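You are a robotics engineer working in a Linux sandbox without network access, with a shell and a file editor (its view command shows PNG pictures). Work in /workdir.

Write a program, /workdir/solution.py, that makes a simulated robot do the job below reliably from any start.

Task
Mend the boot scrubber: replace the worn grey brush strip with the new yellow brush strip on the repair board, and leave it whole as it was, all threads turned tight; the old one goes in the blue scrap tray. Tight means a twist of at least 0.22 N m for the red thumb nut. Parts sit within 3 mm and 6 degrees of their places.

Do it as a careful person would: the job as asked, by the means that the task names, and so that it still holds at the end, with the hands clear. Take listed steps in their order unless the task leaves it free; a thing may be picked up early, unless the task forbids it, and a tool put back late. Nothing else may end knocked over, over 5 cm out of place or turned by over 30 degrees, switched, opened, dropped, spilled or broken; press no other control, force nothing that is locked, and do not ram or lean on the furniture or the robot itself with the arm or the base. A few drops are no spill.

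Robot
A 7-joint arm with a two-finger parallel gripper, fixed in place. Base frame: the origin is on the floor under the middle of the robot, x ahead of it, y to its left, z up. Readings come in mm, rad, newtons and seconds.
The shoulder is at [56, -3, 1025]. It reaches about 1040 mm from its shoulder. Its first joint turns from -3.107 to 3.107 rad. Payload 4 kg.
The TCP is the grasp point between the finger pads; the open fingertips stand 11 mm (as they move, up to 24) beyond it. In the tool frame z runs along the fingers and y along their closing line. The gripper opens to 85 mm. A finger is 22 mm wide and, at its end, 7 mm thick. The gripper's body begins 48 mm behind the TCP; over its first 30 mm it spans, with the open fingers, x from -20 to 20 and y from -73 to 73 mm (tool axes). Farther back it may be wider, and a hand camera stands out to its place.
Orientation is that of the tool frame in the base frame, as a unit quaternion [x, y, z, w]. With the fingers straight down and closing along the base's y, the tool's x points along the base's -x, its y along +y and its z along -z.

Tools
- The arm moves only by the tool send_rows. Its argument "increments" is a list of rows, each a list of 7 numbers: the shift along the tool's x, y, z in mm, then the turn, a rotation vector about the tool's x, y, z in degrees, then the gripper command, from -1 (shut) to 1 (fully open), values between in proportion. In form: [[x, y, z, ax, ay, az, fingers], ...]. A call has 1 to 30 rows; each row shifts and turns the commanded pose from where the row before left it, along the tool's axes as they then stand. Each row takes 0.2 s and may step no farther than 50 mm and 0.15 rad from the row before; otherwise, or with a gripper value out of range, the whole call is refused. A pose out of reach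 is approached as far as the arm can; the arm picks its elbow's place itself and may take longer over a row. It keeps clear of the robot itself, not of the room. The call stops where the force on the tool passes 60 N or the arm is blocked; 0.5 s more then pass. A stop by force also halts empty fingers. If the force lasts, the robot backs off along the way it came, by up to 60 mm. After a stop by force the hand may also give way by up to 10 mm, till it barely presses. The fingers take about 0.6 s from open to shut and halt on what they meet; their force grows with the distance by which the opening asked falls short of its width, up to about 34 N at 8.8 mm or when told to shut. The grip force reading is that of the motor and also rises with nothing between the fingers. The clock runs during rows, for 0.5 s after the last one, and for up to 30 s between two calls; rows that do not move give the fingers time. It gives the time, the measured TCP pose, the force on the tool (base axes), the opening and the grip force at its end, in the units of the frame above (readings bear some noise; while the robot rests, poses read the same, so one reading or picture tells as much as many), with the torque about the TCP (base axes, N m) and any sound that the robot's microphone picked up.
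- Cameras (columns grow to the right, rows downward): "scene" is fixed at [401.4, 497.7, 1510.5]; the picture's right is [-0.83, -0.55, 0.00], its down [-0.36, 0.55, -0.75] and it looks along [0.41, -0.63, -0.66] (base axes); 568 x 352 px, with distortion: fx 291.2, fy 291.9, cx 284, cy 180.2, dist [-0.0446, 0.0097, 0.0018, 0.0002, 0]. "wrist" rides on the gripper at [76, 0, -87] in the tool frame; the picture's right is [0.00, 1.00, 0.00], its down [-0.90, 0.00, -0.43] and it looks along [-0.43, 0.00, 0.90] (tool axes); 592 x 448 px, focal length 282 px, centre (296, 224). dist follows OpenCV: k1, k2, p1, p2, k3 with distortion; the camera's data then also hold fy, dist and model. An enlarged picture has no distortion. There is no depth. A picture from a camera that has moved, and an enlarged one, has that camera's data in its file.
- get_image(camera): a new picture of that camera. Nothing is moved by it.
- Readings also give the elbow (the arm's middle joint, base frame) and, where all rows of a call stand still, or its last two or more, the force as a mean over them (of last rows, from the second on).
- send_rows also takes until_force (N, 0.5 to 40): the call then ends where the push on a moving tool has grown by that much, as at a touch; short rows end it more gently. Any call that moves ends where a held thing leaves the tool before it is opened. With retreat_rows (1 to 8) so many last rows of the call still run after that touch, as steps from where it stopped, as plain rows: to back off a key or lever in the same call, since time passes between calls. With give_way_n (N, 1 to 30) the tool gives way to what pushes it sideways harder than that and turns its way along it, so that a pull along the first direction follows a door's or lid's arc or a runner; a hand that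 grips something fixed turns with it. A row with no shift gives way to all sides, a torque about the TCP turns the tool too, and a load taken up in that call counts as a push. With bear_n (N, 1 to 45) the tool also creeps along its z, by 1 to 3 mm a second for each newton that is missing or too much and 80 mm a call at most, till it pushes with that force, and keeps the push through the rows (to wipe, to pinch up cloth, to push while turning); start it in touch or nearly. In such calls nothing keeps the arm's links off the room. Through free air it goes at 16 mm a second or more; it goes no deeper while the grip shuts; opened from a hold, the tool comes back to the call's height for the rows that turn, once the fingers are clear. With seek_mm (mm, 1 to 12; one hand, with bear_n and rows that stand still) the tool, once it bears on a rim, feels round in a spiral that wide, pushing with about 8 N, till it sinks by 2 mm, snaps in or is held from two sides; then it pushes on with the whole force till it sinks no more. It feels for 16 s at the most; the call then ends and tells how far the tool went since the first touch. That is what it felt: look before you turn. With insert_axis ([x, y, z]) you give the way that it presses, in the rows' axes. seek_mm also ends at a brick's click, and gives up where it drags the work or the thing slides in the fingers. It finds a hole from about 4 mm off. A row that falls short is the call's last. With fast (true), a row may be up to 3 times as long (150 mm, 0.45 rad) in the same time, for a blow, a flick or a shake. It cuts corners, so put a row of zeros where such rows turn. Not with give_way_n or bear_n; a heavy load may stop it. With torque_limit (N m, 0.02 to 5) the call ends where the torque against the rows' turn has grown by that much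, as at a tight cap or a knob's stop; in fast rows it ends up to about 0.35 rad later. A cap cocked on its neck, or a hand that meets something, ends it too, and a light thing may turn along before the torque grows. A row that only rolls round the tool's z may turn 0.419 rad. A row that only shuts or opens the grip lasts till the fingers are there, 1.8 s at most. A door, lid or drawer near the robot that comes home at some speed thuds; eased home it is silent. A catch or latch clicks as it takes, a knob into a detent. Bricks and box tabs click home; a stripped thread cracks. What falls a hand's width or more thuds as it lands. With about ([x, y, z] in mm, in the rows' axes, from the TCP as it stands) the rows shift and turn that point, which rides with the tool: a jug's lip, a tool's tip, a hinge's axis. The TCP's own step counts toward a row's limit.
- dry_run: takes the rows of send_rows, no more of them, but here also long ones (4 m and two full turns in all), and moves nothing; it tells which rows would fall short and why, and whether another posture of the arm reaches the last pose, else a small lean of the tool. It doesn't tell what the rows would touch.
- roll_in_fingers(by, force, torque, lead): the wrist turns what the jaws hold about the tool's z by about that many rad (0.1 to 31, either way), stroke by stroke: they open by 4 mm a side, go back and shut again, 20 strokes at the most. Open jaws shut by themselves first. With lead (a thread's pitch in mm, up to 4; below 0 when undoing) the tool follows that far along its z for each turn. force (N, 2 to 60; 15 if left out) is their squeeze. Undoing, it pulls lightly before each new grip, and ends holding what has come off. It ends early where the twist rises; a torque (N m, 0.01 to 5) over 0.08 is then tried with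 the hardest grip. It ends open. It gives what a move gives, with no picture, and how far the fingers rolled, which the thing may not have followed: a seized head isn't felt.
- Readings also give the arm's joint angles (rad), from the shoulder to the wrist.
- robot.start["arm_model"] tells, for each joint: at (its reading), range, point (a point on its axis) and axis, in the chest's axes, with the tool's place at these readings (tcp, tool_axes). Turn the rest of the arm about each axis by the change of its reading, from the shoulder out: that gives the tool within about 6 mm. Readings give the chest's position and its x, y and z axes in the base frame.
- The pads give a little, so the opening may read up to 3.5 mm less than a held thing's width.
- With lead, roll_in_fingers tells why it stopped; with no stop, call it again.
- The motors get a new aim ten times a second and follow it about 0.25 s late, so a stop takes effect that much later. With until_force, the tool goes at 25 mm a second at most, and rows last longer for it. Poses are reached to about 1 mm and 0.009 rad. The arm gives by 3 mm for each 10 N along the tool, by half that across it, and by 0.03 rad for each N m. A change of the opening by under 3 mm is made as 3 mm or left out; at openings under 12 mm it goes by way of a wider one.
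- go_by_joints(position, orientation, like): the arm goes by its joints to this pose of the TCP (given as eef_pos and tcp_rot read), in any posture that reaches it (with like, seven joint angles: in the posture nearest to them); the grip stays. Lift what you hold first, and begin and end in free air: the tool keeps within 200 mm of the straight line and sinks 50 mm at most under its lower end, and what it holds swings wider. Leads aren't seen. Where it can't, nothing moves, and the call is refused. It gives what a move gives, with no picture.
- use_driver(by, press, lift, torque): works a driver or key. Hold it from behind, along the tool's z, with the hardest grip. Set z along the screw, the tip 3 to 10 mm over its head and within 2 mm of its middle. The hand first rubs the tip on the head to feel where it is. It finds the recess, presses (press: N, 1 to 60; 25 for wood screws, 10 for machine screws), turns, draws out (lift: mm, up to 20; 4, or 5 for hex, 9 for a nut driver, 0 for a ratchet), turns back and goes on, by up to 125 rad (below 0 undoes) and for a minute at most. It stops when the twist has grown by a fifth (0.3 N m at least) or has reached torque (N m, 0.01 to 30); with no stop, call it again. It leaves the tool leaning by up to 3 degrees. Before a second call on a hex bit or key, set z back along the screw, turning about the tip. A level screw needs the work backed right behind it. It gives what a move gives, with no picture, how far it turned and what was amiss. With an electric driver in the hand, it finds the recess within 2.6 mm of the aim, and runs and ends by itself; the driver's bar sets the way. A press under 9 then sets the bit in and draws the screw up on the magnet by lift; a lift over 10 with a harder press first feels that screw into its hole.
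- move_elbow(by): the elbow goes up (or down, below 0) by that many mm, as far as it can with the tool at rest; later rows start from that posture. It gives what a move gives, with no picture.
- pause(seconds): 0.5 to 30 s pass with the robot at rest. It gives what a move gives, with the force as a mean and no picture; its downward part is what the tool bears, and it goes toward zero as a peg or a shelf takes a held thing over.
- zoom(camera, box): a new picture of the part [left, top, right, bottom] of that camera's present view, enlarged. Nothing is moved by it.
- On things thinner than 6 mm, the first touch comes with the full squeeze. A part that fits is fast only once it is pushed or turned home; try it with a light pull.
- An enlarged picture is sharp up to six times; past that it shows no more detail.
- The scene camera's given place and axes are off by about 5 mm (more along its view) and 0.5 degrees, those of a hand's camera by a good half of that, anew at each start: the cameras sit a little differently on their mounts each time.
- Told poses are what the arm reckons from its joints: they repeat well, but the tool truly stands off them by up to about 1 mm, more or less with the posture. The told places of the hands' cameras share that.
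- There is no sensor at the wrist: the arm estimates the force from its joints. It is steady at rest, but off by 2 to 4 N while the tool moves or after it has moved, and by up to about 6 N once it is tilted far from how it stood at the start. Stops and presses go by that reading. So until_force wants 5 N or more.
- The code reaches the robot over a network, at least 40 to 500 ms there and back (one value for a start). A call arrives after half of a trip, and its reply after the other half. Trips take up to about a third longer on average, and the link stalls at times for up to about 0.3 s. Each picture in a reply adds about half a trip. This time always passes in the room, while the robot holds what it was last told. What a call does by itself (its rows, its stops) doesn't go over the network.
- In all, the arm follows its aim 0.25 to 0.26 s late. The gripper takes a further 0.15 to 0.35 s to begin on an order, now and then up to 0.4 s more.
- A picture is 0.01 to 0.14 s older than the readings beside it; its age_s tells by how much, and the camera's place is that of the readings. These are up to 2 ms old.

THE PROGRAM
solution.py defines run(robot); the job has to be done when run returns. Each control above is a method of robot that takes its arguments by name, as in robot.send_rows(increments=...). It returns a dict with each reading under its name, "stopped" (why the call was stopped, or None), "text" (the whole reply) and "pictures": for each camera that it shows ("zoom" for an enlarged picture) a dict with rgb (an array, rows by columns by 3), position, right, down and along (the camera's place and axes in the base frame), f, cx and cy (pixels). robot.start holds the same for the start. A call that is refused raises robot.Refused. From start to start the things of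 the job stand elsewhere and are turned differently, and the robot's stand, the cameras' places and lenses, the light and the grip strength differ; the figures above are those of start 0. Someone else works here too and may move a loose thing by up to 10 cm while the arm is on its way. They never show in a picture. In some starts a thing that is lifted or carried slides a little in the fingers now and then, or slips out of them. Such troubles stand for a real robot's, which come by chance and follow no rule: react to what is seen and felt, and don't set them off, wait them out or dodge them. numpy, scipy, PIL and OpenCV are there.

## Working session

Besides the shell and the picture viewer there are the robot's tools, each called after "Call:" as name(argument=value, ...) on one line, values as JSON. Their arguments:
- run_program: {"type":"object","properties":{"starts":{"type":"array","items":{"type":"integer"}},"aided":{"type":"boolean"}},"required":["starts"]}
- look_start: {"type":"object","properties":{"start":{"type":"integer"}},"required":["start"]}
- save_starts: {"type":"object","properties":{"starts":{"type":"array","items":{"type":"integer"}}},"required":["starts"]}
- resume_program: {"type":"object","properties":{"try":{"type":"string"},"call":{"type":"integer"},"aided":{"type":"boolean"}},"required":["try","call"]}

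Start 0 reads:
time: 0.0
eef_pos: [359.1, 113.0, 1152.2]
tcp_rot: [0.001, 1.0, 0.0, 0.0]
force: [0.0, 0.0, 0.0]
ft_torque: [0.0, 0.0, 0.0]
opening: 85.2
grasp_force: 0.1
joint angles: [-0.874, 0.229, -1.517, 1.478, 0.229, 1.648, 2.517]
elbow: [109.0, -76.1, 1435.9]
chest position: [0.0, -0.1, 1024.7]
chest axes: [[1.0, 0.0, 0.0], [0.0, 1.0, 0.0], [0.0, 0.0, 1.0]]
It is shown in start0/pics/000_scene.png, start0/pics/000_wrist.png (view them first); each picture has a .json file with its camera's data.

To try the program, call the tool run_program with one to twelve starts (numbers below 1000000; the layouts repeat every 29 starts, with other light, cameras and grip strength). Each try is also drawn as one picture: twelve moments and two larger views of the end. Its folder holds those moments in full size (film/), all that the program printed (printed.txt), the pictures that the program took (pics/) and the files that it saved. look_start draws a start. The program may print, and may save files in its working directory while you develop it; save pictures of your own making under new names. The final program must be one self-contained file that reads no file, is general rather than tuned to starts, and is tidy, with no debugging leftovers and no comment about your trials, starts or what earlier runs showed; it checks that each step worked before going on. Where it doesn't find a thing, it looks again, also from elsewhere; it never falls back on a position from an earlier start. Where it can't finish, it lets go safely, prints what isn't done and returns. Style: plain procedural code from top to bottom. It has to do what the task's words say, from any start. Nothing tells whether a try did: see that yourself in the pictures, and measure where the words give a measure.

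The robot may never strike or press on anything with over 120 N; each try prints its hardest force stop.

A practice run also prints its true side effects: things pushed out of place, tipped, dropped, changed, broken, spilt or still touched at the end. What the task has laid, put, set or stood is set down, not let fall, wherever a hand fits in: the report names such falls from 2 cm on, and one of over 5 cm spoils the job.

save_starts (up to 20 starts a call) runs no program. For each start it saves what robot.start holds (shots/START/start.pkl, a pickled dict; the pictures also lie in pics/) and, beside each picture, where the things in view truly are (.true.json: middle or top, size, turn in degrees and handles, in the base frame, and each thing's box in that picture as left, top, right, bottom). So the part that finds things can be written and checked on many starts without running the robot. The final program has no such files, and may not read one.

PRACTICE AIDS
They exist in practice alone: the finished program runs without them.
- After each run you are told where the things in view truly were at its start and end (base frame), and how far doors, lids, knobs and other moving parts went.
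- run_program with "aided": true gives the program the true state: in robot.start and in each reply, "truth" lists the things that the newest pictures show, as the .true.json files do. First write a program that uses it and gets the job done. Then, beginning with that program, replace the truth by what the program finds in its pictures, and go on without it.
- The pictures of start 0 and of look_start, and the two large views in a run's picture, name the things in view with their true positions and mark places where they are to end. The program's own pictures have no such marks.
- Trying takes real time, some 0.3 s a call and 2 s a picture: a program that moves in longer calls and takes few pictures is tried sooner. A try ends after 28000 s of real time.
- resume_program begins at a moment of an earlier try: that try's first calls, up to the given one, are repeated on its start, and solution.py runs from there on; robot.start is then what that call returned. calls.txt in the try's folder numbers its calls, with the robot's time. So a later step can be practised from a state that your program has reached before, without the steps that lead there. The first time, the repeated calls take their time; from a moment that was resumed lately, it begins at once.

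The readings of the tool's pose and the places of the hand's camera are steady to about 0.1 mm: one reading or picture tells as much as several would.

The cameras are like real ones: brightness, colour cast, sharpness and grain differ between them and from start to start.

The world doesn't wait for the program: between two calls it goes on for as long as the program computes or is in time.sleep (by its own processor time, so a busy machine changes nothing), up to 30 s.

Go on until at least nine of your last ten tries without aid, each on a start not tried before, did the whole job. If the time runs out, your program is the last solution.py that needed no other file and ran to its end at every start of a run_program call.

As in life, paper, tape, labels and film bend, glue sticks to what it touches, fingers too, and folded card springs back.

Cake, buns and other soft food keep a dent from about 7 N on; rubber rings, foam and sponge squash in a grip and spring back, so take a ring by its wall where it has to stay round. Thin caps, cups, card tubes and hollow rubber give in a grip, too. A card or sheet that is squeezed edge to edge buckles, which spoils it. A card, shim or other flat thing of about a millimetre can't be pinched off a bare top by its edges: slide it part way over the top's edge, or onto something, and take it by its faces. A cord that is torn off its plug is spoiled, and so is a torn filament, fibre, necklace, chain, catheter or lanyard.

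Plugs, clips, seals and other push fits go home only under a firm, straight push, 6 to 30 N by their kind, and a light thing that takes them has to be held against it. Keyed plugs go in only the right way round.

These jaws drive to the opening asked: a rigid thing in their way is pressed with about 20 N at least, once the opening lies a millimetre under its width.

```bash
cd /workdir; ls -laR . | head -50; cat start0/pics/*.json
```

```text
.:
total 16
drwxr-xr-x  4 agent agent 4096 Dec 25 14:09 .
drwxr-xr-x 22 root  root  4096 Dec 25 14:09 ..
drwxr-xr-x  2 agent agent 4096 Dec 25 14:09 pics
drwxr-xr-x  3 agent agent 4096 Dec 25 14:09 start0

./pics:
total 8
drwxr-xr-x 2 agent agent 4096 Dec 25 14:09 .
drwxr-xr-x 4 agent agent 4096 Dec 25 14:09 ..

./start0:
total 12
drwxr-xr-x 3 agent agent 4096 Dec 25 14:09 .
drwxr-xr-x 4 agent agent 4096 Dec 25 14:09 ..
drwxr-xr-x 2 agent agent 4096 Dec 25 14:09 pics

./start0/pics:
total 712
drwxr-xr-x 2 agent agent   4096 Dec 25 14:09 .
drwxr-xr-x 3 agent agent   4096 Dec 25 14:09 ..
-rw-r--r-- 1 agent agent    273 Jan  1  1970 000_scene.json
-rw-r--r-- 1 agent agent 340481 Jan  1  1970 000_scene.png
-rw-r--r-- 1 agent agent    194 Jan  1  1970 000_wrist.json
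-rw-r--r-- 1 agent agent 368114 Jan  1  1970 000_wrist.png
{"position": [401.4, 497.7, 1510.5], "right": [-0.834, -0.5517, 0.0], "down": [-0.364, 0.5503, -0.7514], "along": [0.4146, -0.6267, -0.6598], "f": 291.2, "cx": 284.0, "cy": 180.2, "fy": 291.9, "dist": [-0.0446, 0.0097, 0.0018, 0.0002, 0], "model": "radial", "age_s": 0.092}{"position": [282.8, 113.1, 1240.0], "right": [0.0029, 1.0, 0.0004], "down": [0.9023, -0.0028, 0.4312], "along": [0.4312, -0.0009, -0.9023], "f": 282.1, "cx": 296.0, "cy": 224.0, "age_s": 0.037}
```

View /workdir/start0/pics/000_scene.png

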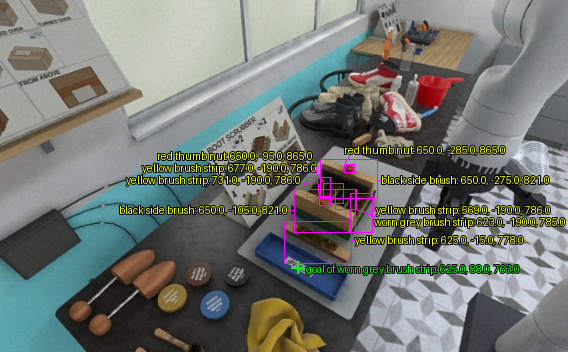

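View /workdir/start0/pics/000_wrist.png

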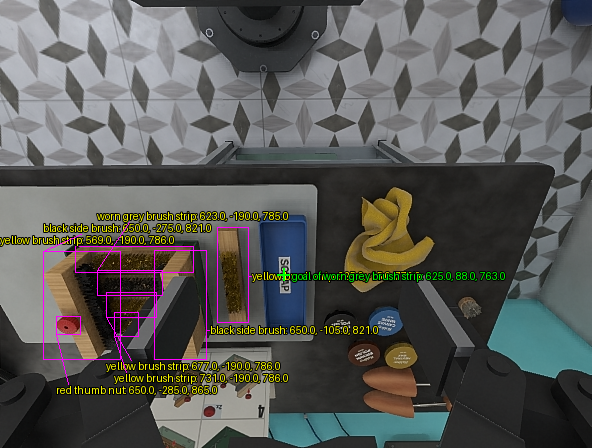

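Call:
save_starts(starts=[0,1,2,3,4,5,6,7,8,9,10,11,12,13,14,15,16,17,18,19])

```text
shots/0: start.pkl, pics/000_scene.true.json, pics/000_wrist.true.json
shots/1: start.pkl, pics/000_scene.true.json, pics/000_wrist.true.json
shots/2: start.pkl, pics/000_scene.true.json, pics/000_wrist.true.json
shots/3: start.pkl, pics/000_scene.true.json, pics/000_wrist.true.json
shots/4: start.pkl, pics/000_scene.true.json, pics/000_wrist.true.json
shots/5: start.pkl, pics/000_scene.true.json, pics/000_wrist.true.json
shots/6: start.pkl, pics/000_scene.true.json, pics/000_wrist.true.json
shots/7: start.pkl, pics/000_scene.true.json, pics/000_wrist.true.json
shots/8: start.pkl, pics/000_scene.true.json, pics/000_wrist.true.json
shots/9: start.pkl, pics/000_scene.true.json, pics/000_wrist.true.json
shots/10: start.pkl, pics/000_scene.true.json, pics/000_wrist.true.json
shots/11: start.pkl, pics/000_scene.true.json, pics/000_wrist.true.json
shots/12: start.pkl, pics/000_scene.true.json, pics/000_wrist.true.json
shots/13: start.pkl, pics/000_scene.true.json, pics/000_wrist.true.json
shots/14: start.pkl, pics/000_scene.true.json, pics/000_wrist.true.json
shots/15: start.pkl, pics/000_scene.true.json, pics/000_wrist.true.json
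shots/16: start.pkl, pics/000_scene.true.json, pics/000_wrist.true.json
shots/17: start.pkl, pics/000_scene.true.json, pics/000_wrist.true.json
shots/18: start.pkl, pics/000_scene.true.json, pics/000_wrist.true.json
shots/19: start.pkl, pics/000_scene.true.json, pics/000_wrist.true.json
```

Call:
look_start(start=1)

```text
time: 0.0
eef_pos: [417.2, -193.4, 1118.2]
tcp_rot: [0.0, 1.0, 0.0, 0.0]
force: [0.0, 0.0, 0.0]
ft_torque: [0.0, 0.0, 0.0]
opening: 85.2
grasp_force: 0.1
joint angles: [-0.122, 0.227, 0.499, 1.389, -0.108, 1.552, -2.529]
elbow: [155.9, -17.8, 1433.9]
chest position: [-0.1, -0.2, 1024.8]
chest axes: [[1.0, -0.0002, 0.0], [0.0002, 1.0, 0.0], [0.0, 0.0, 1.0]]
pictures: runs/002_start1/pics/000_scene.png, runs/002_start1/pics/000_wrist.png
```

```bash
cd /workdir; ls -R shots/0; cat shots/0/pics/*.true.json; python3 -c "
import pickle
d=pickle.load(open('shots/0/start.pkl','rb'))
for k,v in d.items():
    if k!='pictures': print(k,v)
for k,v in d['pictures'].items(): print(k,{a:(b if a!='rgb' else b.shape) for a,b in v.items()})
"; nproc; free -g; python3 -V; pip list 2>/dev/null
```

```text
shots/0:
pics
start.pkl

shots/0/pics:
000_scene.json
000_scene.png
000_scene.true.json
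000_wrist.json
000_wrist.png
000_wrist.true.json
{"time_s": 0.0, "things": [{"name": "yellow brush strip", "centre": [569.0, -190.0, 786.0], "size": [220.0, 36.0, 39.0], "yaw": -90.0, "tilt": 0, "foot_top_z": [767.0, 806.0], "box": [350, 193, 372, 232]}, {"name": "yellow brush strip", "centre": [625.0, -15.0, 778.0], "size": [220.0, 36.0, 39.0], "yaw": 0.0, "tilt": 0, "foot_top_z": [759.0, 798.0], "box": [284, 221, 351, 263]}, {"name": "yellow brush strip", "centre": [677.0, -190.0, 786.0], "size": [220.0, 36.0, 39.0], "yaw": -90.0, "tilt": 0, "foot_top_z": [767.0, 806.0], "box": [323, 183, 343, 203]}, {"name": "yellow brush strip", "centre": [731.0, -190.0, 786.0], "size": [220.0, 36.0, 39.0], "yaw": -90.0, "tilt": 0, "foot_top_z": [767.0, 806.0], "box": [307, 177, 330, 197]}, {"name": "black side brush", "centre": [650.0, -105.0, 821.0], "size": [51.0, 200.0, 72.0], "yaw": -90.0, "tilt": 0, "foot_top_z": [785.0, 857.0], "box": [294, 189, 355, 232]}, {"name": "black side brush", "centre": [650.0, -275.0, 821.0], "size": [51.0, 200.0, 72.0], "yaw": 90.0, "tilt": 0, "foot_top_z": [785.0, 857.0], "box": [320, 159, 377, 198]}, {"name": "red thumb nut", "centre": [650.0, -95.0, 865.0], "size": [34.0, 34.0, 17.0], "yaw": -90.0, "tilt": 0, "foot_top_z": [857.0, 874.0], "box": [319, 196, 330, 205]}, {"name": "red thumb nut", "centre": [650.0, -285.0, 865.0], "size": [34.0, 34.0, 17.0], "yaw": -90.0, "tilt": 0, "foot_top_z": [857.0, 874.0], "box": [344, 164, 354, 172]}, {"name": "worn grey brush strip", "centre": [623.0, -190.0, 785.0], "size": [220.0, 36.0, 37.0], "yaw": -90.0, "tilt": 0, "foot_top_z": [767.0, 804.0], "box": [335, 189, 356, 209]}, {"name": "scrap tray", "top": [625.0, 88.0, 763.0], "size": [79.0, 264.0], "yaw": -90.0}]}{"time_s": 0.0, "things": [{"name": "yellow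 brush strip", "centre": [569.0, -190.0, 786.0], "size": [220.0, 36.0, 39.0], "yaw": -90.0, "tilt": 0, "foot_top_z": [767.0, 806.0], "box": [75, 246, 193, 272]}, {"name": "yellow brush strip", "centre": [625.0, -15.0, 778.0], "size": [220.0, 36.0, 39.0], "yaw": 0.0, "tilt": 0, "foot_top_z": [759.0, 798.0], "box": [217, 227, 248, 322]}, {"name": "yellow brush strip", "centre": [677.0, -190.0, 786.0], "size": [220.0, 36.0, 39.0], "yaw": -90.0, "tilt": 0, "foot_top_z": [767.0, 806.0], "box": [106, 292, 156, 317]}, {"name": "yellow brush strip", "centre": [731.0, -190.0, 786.0], "size": [220.0, 36.0, 39.0], "yaw": -90.0, "tilt": 0, "foot_top_z": [767.0, 806.0], "box": [114, 312, 138, 336]}, {"name": "black side brush", "centre": [650.0, -105.0, 821.0], "size": [51.0, 200.0, 72.0], "yaw": -90.0, "tilt": 0, "foot_top_z": [785.0, 857.0], "box": [154, 250, 206, 359]}, {"name": "black side brush", "centre": [650.0, -275.0, 821.0], "size": [51.0, 200.0, 72.0], "yaw": 90.0, "tilt": 0, "foot_top_z": [785.0, 857.0], "box": [43, 251, 120, 359]}, {"name": "red thumb nut", "centre": [650.0, -95.0, 865.0], "size": [34.0, 34.0, 17.0], "yaw": -90.0, "tilt": 0, "foot_top_z": [857.0, 874.0]}, {"name": "red thumb nut", "centre": [650.0, -285.0, 865.0], "size": [34.0, 34.0, 17.0], "yaw": -90.0, "tilt": 0, "foot_top_z": [857.0, 874.0], "box": [56, 316, 80, 334]}, {"name": "worn grey brush strip", "centre": [623.0, -190.0, 785.0], "size": [220.0, 36.0, 37.0], "yaw": -90.0, "tilt": 0, "foot_top_z": [767.0, 804.0], "box": [97, 270, 162, 295]}, {"name": "scrap tray", "top": [625.0, 88.0, 763.0], "size": [79.0, 264.0], "yaw": -90.0}]}stopped None
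text time: 0.0
eef_pos: [359.1, 113.0, 1152.2]
tcp_rot: [0.001, 1.0, 0.0, 0.0]
force: [0.0, 0.0, 0.0]
ft_torque: [0.0, 0.0, 0.0]
opening: 85.2
grasp_force: 0.1
joint angles: [-0.874, 0.229, -1.517, 1.478, 0.229, 1.648, 2.517]
elbow: [109.0, -76.1, 1435.9]
chest position: [0.0, -0.1, 1024.7]
chest axes: [[1.0, 0.0, 0.0], [0.0, 1.0, 0.0], [0.0, 0.0, 1.0]]
time 0.0
eef_pos [359.1, 113.0, 1152.2]
tcp_rot [0.001, 1.0, 0.0, 0.0]
force [0.0, 0.0, 0.0]
ft_torque [0.0, 0.0, 0.0]
opening 85.2
grasp_force 0.1
joint angles [-0.874, 0.229, -1.517, 1.478, 0.229, 1.648, 2.517]
elbow [109.0, -76.1, 1435.9]
chest position [0.0, -0.1, 1024.7]
chest axes [[1.0, 0.0, 0.0], [0.0, 1.0, 0.0], [0.0, 0.0, 1.0]]
arm_model {'at': [-0.87371, 0.22916, -1.51756, 1.47864, 0.22899, 1.64794, 2.51589], 'range': [[-3.05433, 3.05433], [-2.19911, 2.19911], [-3.05433, 3.05433], [0.03491, 2.53073], [-3.05433, 3.05433], [-2.04204, 2.04204], [-3.05433, 3.05433]], 'point': [[60.0, 0.0, -128.4], [55.9, -3.5, 0.0], [81.7, -44.2, 204.9], [108.6, -75.9, 411.2], [273.5, 50.5, 428.8], [359.1, 112.4, 437.0], [359.0, 112.7, 269.6]], 'axis': [[0.0, 0.0, 1.0], [0.7668, 0.6419, 0.0], [-0.1459, 0.1742, -0.9738], [-0.5834, 0.7798, 0.2269], [-0.809, -0.5827, -0.0776], [-0.5845, 0.8114, 0.0006], [0.0, -0.0008, 1.0]], 'slides': [False, False, False, False, False, False, False], 'tcp': [359.0, 112.8, 127.5], 'tool_axes': [[-1.0, 0.0014, 0.0], [0.0014, 1.0, 0.0008], [0.0, 0.0008, -1.0]]}
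scene {'position': array([ 401.4,  497.7, 1510.5]), 'right': array([-0.834 , -0.5517,  0.    ]), 'down': array([-0.364 ,  0.5503, -0.7514]), 'along': array([ 0.4146, -0.6267, -0.6598]), 'f': 291.2, 'cx': 284.0, 'cy': 180.2, 'fy': 291.9, 'dist': array([-0.0446,  0.0097,  0.0018,  0.0002,  0.    ]), 'model': 'radial', 'age_s': 0.092, 'rgb': (352, 568, 3)}
wrist {'position': array([ 282.8,  113.1, 1240. ]), 'right': array([2.9e-03, 1.0e+00, 4.0e-04]), 'down': array([ 0.9023, -0.0028,  0.4312]), 'along': array([ 4.312e-01, -9.000e-04, -9.023e-01]), 'f': 282.1, 'cx': 296.0, 'cy': 224.0, 'age_s': 0.037, 'rgb': (448, 592, 3)}
2
               total        used        free      shared  buff/cache   available
Mem:               3           0           3           0           0           3
Swap:              0           0           0
Python 3.13.15
```

View /workdir/runs/002_start1/pics/000_scene.png

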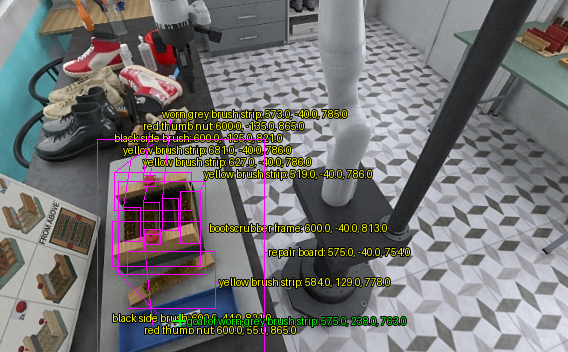

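View /workdir/runs/002_start1/pics/000_wrist.png

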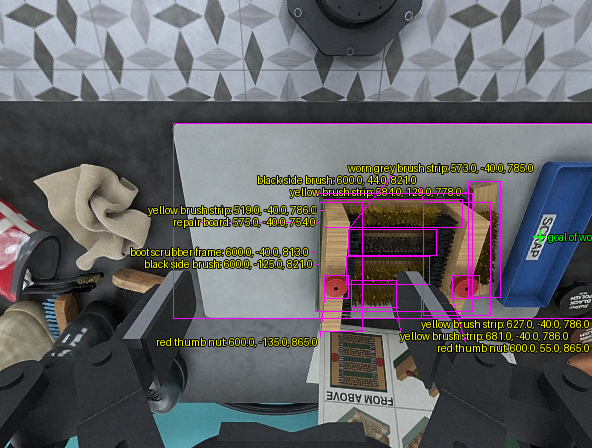

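```bash
cd /workdir; cat > summ.py <<'E'
import json,pickle,sys,glob
for s in map(int,sys.argv[1:]):
    d=pickle.load(open(f'shots/{s}/start.pkl','rb'))
    T={}
    for c in('scene','wrist'):
        for t in json.load(open(f'shots/{s}/pics/000_{c}.true.json'))['things']:
            T[(t['name'],tuple(t.get('centre',t.get('top'))))]=t
    print('---',s,d['eef_pos'],d['tcp_rot'],d['joint angles'],'shoulder',d['chest position'],'scene',d['pictures']['scene']['position'],d['pictures']['scene']['rgb'].shape,d['pictures']['wrist']['rgb'].shape,d['pictures']['wrist']['f'])
    for k in sorted(T): t=T[k];print('   ',k,t['size'],t['yaw'],t.get('foot_top_z'))
E
python3 summ.py 0 1 2 3 4 5 6 7 8 9
```

```text
--- 0 [359.1, 113.0, 1152.2] [0.001, 1.0, 0.0, 0.0] [-0.874, 0.229, -1.517, 1.478, 0.229, 1.648, 2.517] shoulder [0.0, -0.1, 1024.7] scene [ 401.4  497.7 1510.5] (352, 568, 3) (448, 592, 3) 282.1
    ('black side brush', (650.0, -275.0, 821.0)) [51.0, 200.0, 72.0] 90.0 [785.0, 857.0]
    ('black side brush', (650.0, -105.0, 821.0)) [51.0, 200.0, 72.0] -90.0 [785.0, 857.0]
    ('red thumb nut', (650.0, -285.0, 865.0)) [34.0, 34.0, 17.0] -90.0 [857.0, 874.0]
    ('red thumb nut', (650.0, -95.0, 865.0)) [34.0, 34.0, 17.0] -90.0 [857.0, 874.0]
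    ('scrap tray', (625.0, 88.0, 763.0)) [79.0, 264.0] -90.0 None
    ('worn grey brush strip', (623.0, -190.0, 785.0)) [220.0, 36.0, 37.0] -90.0 [767.0, 804.0]
    ('yellow brush strip', (569.0, -190.0, 786.0)) [220.0, 36.0, 39.0] -90.0 [767.0, 806.0]
    ('yellow brush strip', (625.0, -15.0, 778.0)) [220.0, 36.0, 39.0] 0.0 [759.0, 798.0]
    ('yellow brush strip', (677.0, -190.0, 786.0)) [220.0, 36.0, 39.0] -90.0 [767.0, 806.0]
    ('yellow brush strip', (731.0, -190.0, 786.0)) [220.0, 36.0, 39.0] -90.0 [767.0, 806.0]
--- 1 [417.2, -193.4, 1118.2] [0.0, 1.0, 0.0, 0.0] [-0.122, 0.227, 0.499, 1.389, -0.108, 1.552, -2.529] shoulder [-0.1, -0.2, 1024.8] scene [ 399.3  497.8 1510.1] (352, 568, 3) (448, 592, 3) 282.1
    ('black side brush', (600.0, -125.0, 821.0)) [51.0, 200.0, 72.0] 90.0 [785.0, 857.0]
    ('black side brush', (600.0, 44.0, 821.0)) [51.0, 200.0, 72.0] -90.0 [785.0, 857.0]
    ('boot scrubber frame', (600.0, -40.0, 813.0)) [230.0, 216.0, 107.0] -90.0 [759.0, 866.0]
    ('red thumb nut', (600.0, -135.0, 865.0)) [34.0, 34.0, 17.0] -90.0 [857.0, 874.0]
    ('red thumb nut', (600.0, 55.0, 865.0)) [34.0, 34.0, 17.0] -90.0 [857.0, 874.0]
    ('repair board', (575.0, -40.0, 754.0)) [680.0, 380.0, 9.0] -90.0 [750.0, 759.0]
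    ('scrap tray', (575.0, 238.0, 763.0)) [79.0, 264.0] -90.0 None
    ('worn grey brush strip', (573.0, -40.0, 785.0)) [220.0, 36.0, 37.0] -90.0 [767.0, 804.0]
    ('yellow brush strip', (519.0, -40.0, 786.0)) [220.0, 36.0, 39.0] -90.0 [767.0, 806.0]
    ('yellow brush strip', (584.0, 129.0, 778.0)) [220.0, 36.0, 39.0] -167.0 [759.0, 798.0]
    ('yellow brush strip', (627.0, -40.0, 786.0)) [220.0, 36.0, 39.0] -90.0 [767.0, 806.0]
    ('yellow brush strip', (681.0, -40.0, 786.0)) [220.0, 36.0, 39.0] -90.0 [767.0, 806.0]
--- 2 [443.2, -122.3, 1140.3] [-0.001, 1.0, 0.0, 0.001] [0.099, 0.22, 0.548, 1.332, -0.115, 1.62, -2.709] shoulder [-0.0, 0.1, 1024.8] scene [ 401.8  648.  1510.6] (352, 568, 3) (448, 592, 3) 282.1
    ('black side brush', (700.0, -225.0, 821.0)) [51.0, 200.0, 72.0] 90.0 [785.0, 857.0]
    ('black side brush', (700.0, -56.0, 821.0)) [51.0, 200.0, 72.0] -90.0 [785.0, 857.0]
    ('red thumb nut', (700.0, -235.0, 865.0)) [34.0, 34.0, 17.0] -90.0 [857.0, 874.0]
    ('red thumb nut', (700.0, -45.0, 865.0)) [34.0, 34.0, 17.0] -90.0 [857.0, 874.0]
    ('repair board', (675.0, -140.0, 754.0)) [680.0, 380.0, 9.0] -90.0 [750.0, 759.0]
    ('scrap tray', (675.0, 138.0, 763.0)) [79.0, 264.0] -90.0 None
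    ('worn grey brush strip', (673.0, -140.0, 785.0)) [220.0, 36.0, 37.0] -90.0 [767.0, 804.0]
    ('yellow brush strip', (619.0, -140.0, 786.0)) [220.0, 36.0, 39.0] -90.0 [767.0, 806.0]
    ('yellow brush strip', (675.0, 35.0, 778.0)) [220.0, 36.0, 39.0] 0.0 [759.0, 798.0]
    ('yellow brush strip', (727.0, -140.0, 786.0)) [220.0, 36.0, 39.0] -90.0 [767.0, 806.0]
    ('yellow brush strip', (781.0, -140.0, 786.0)) [220.0, 36.0, 39.0] -90.0 [767.0, 806.0]
--- 3 [404.7, 170.5, 1090.4] [-0.001, 1.0, 0.0, 0.001] [-0.147, 0.25, -0.784, 1.504, 0.176, 1.457, 2.503] shoulder [-0.1, -0.1, 1024.9] scene [ 400.7  648.2 1509.9] (352, 568, 3) (448, 592, 3) 282.1
    ('black side brush', (650.0, -125.0, 821.0)) [51.0, 200.0, 72.0] 90.0 [785.0, 857.0]
    ('black side brush', (650.0, 44.0, 821.0)) [51.0, 200.0, 72.0] -90.0 [785.0, 857.0]
    ('blue scrap tray', (625.0, 238.0, 774.0)) [85.0, 270.0, 30.0] -90.0 [759.0, 789.0]
    ('red thumb nut', (650.0, -135.0, 865.0)) [34.0, 34.0, 17.0] -90.0 [857.0, 874.0]
    ('red thumb nut', (650.0, 55.0, 865.0)) [34.0, 34.0, 17.0] -90.0 [857.0, 874.0]
    ('scrap tray', (625.0, 238.0, 763.0)) [79.0, 264.0] -90.0 None
    ('worn grey brush strip', (623.0, -40.0, 785.0)) [220.0, 36.0, 37.0] -90.0 [767.0, 804.0]
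    ('yellow brush strip', (569.0, -40.0, 786.0)) [220.0, 36.0, 39.0] -90.0 [767.0, 806.0]
    ('yellow brush strip', (604.0, 111.0, 778.0)) [220.0, 36.0, 39.0] -178.0 [759.0, 798.0]
    ('yellow brush strip', (677.0, -40.0, 786.0)) [220.0, 36.0, 39.0] -90.0 [767.0, 806.0]
    ('yellow brush strip', (731.0, -40.0, 786.0)) [220.0, 36.0, 39.0] -90.0 [767.0, 806.0]Traceback (most recent call last):
  File "/workdir/summ.py", line 9, in <module>
    for k in sorted(T): t=T[k];print('   ',k,t['size'],t['yaw'],t.get('foot_top_z'))
                                             ~^^^^^^^^
KeyError: 'size'
```

```bash
cd /workdir; cat > sheet.py <<'E'
import sys
from PIL import Image,ImageDraw
out=sys.argv[1]; cols=int(sys.argv[2]); fs=sys.argv[3:]
ims=[Image.open(f).convert('RGB') for f in fs]
w=max(i.width for i in ims);h=max(i.height for i in ims)
rows=(len(ims)+cols-1)//cols
S=Image.new('RGB',(w*cols,h*rows))
for k,i in enumerate(ims):
    ImageDraw.Draw(i).text((3,3),fs[k][-34:],fill=(255,0,255))
    S.paste(i,((k%cols)*w,(k//cols)*h))
S.save(out)
E
mkdir -p tmp; python3 sheet.py tmp/a.png 3 $(for i in 0 1 2 3 4 5 6 7 8 9 10 11; do echo shots/$i/pics/000_scene.png; done); python3 sheet.py tmp/b.png 3 $(for i in 0 1 2 3 4 5 6 7 8 ; do echo shots/$i/pics/000_wrist.png; done)
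```

```text
(no output)
```

View /workdir/tmp/a.png

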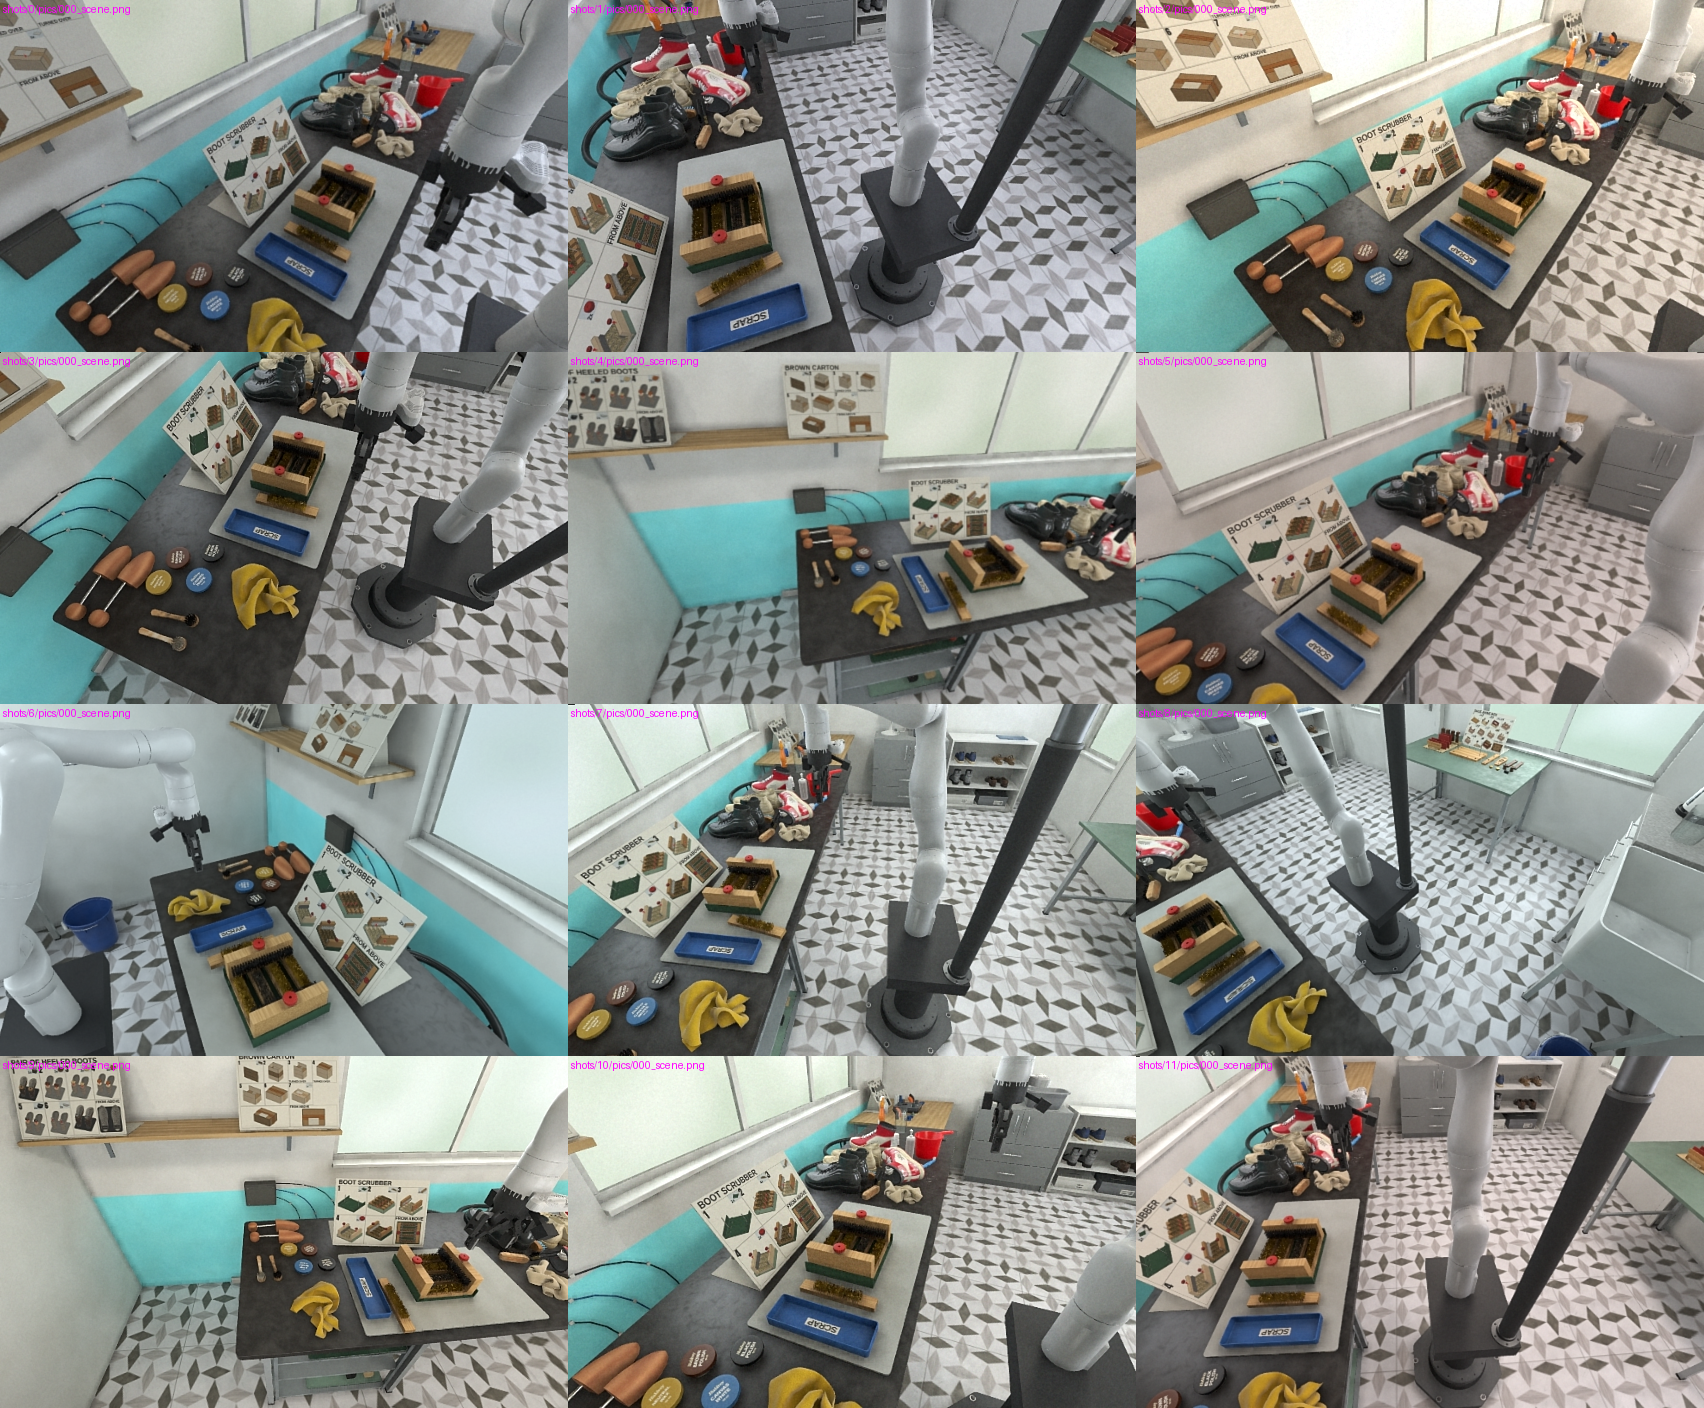

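View /workdir/tmp/b.png

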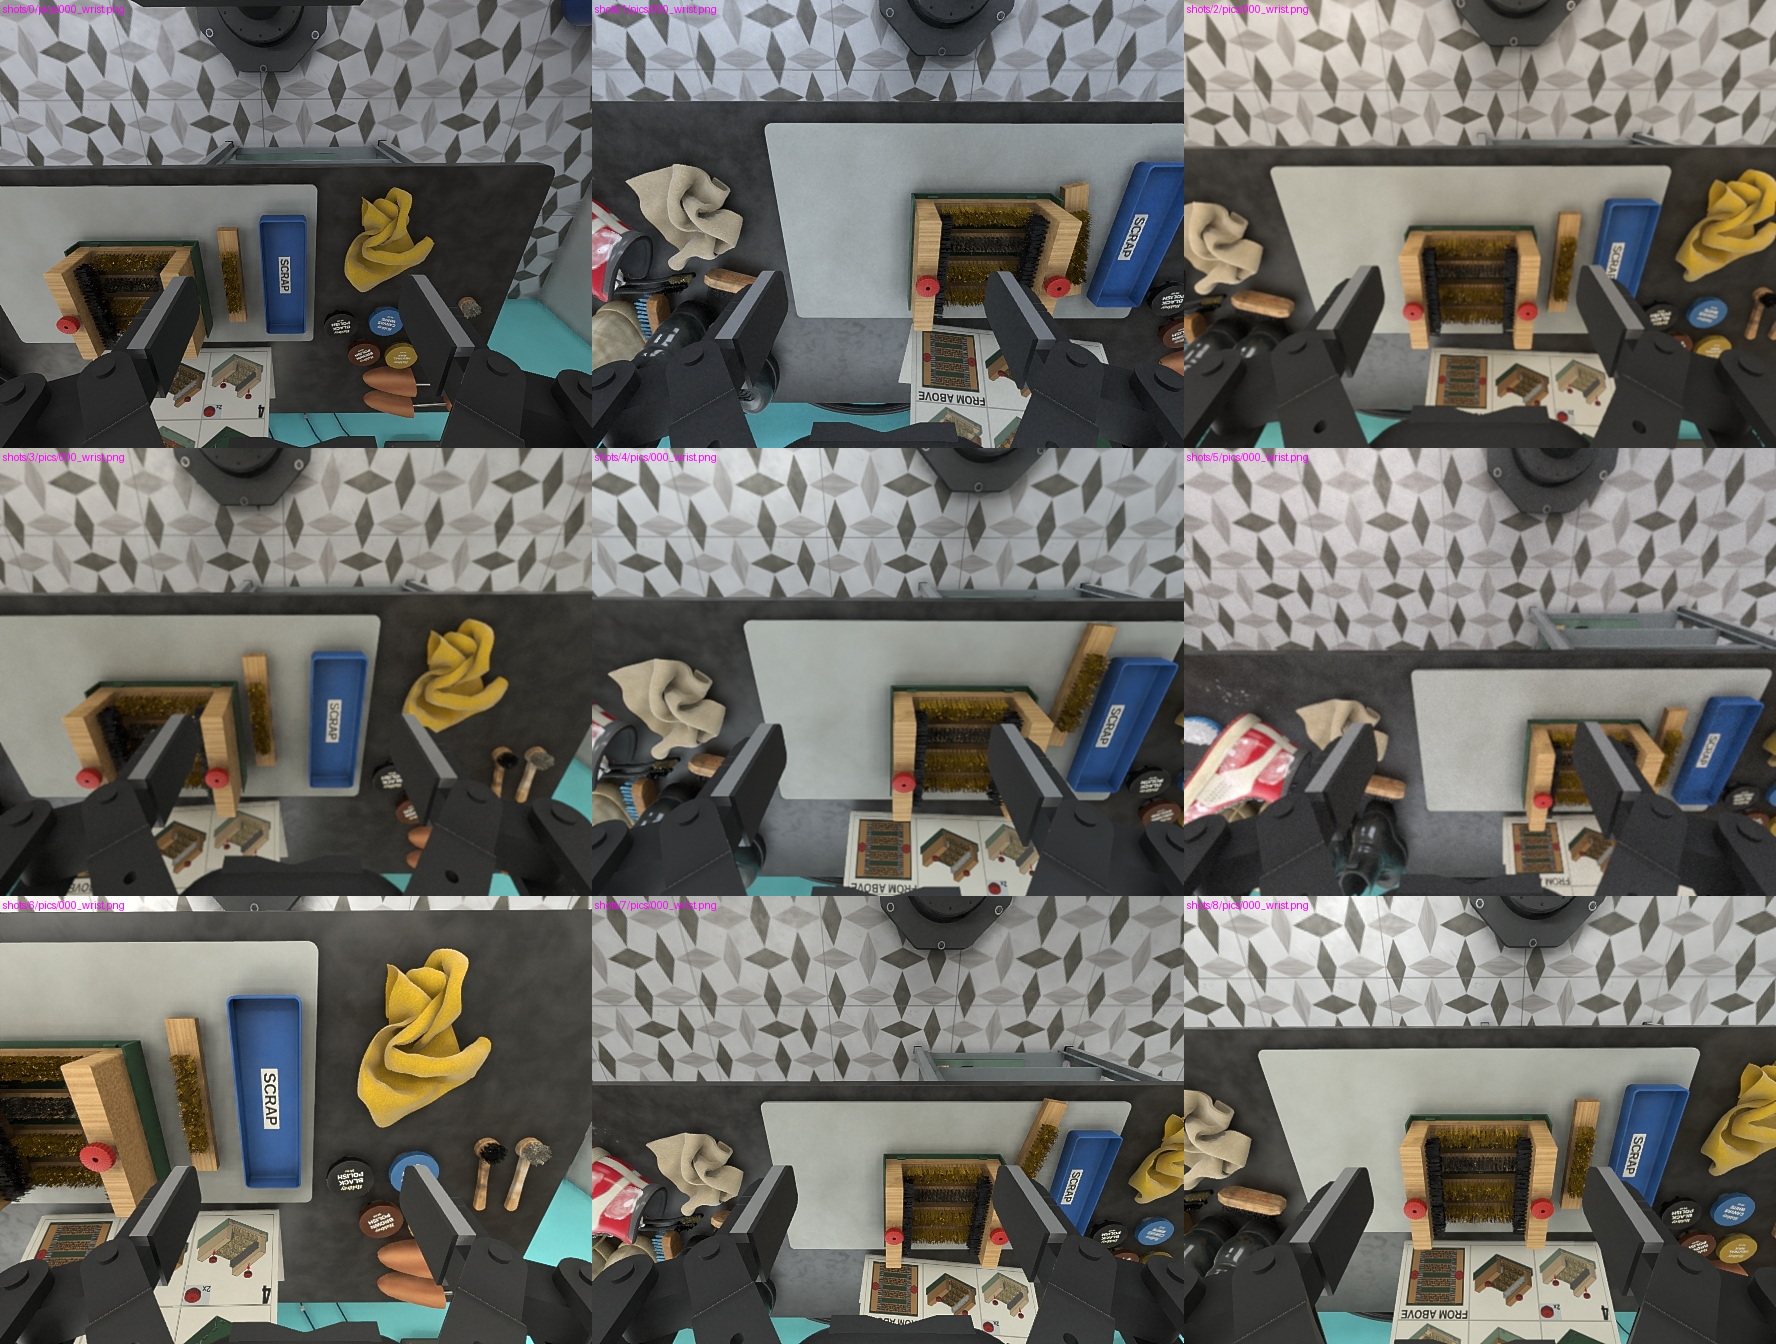

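Call:
save_starts(starts=[20,21,22,23,24,25,26,27,28,29,30,31,58,59])

```text
shots/20: start.pkl, pics/000_scene.true.json, pics/000_wrist.true.json
shots/21: start.pkl, pics/000_scene.true.json, pics/000_wrist.true.json
shots/22: start.pkl, pics/000_scene.true.json, pics/000_wrist.true.json
shots/23: start.pkl, pics/000_scene.true.json, pics/000_wrist.true.json
shots/24: start.pkl, pics/000_scene.true.json, pics/000_wrist.true.json
shots/25: start.pkl, pics/000_scene.true.json, pics/000_wrist.true.json
shots/26: start.pkl, pics/000_scene.true.json, pics/000_wrist.true.json
shots/27: start.pkl, pics/000_scene.true.json, pics/000_wrist.true.json
shots/28: start.pkl, pics/000_scene.true.json, pics/000_wrist.true.json
shots/29: start.pkl, pics/000_scene.true.json, pics/000_wrist.true.json
shots/30: start.pkl, pics/000_scene.true.json, pics/000_wrist.true.json
shots/31: start.pkl, pics/000_scene.true.json, pics/000_wrist.true.json
shots/58: start.pkl, pics/000_scene.true.json, pics/000_wrist.true.json
shots/59: start.pkl, pics/000_scene.true.json, pics/000_wrist.true.json
```

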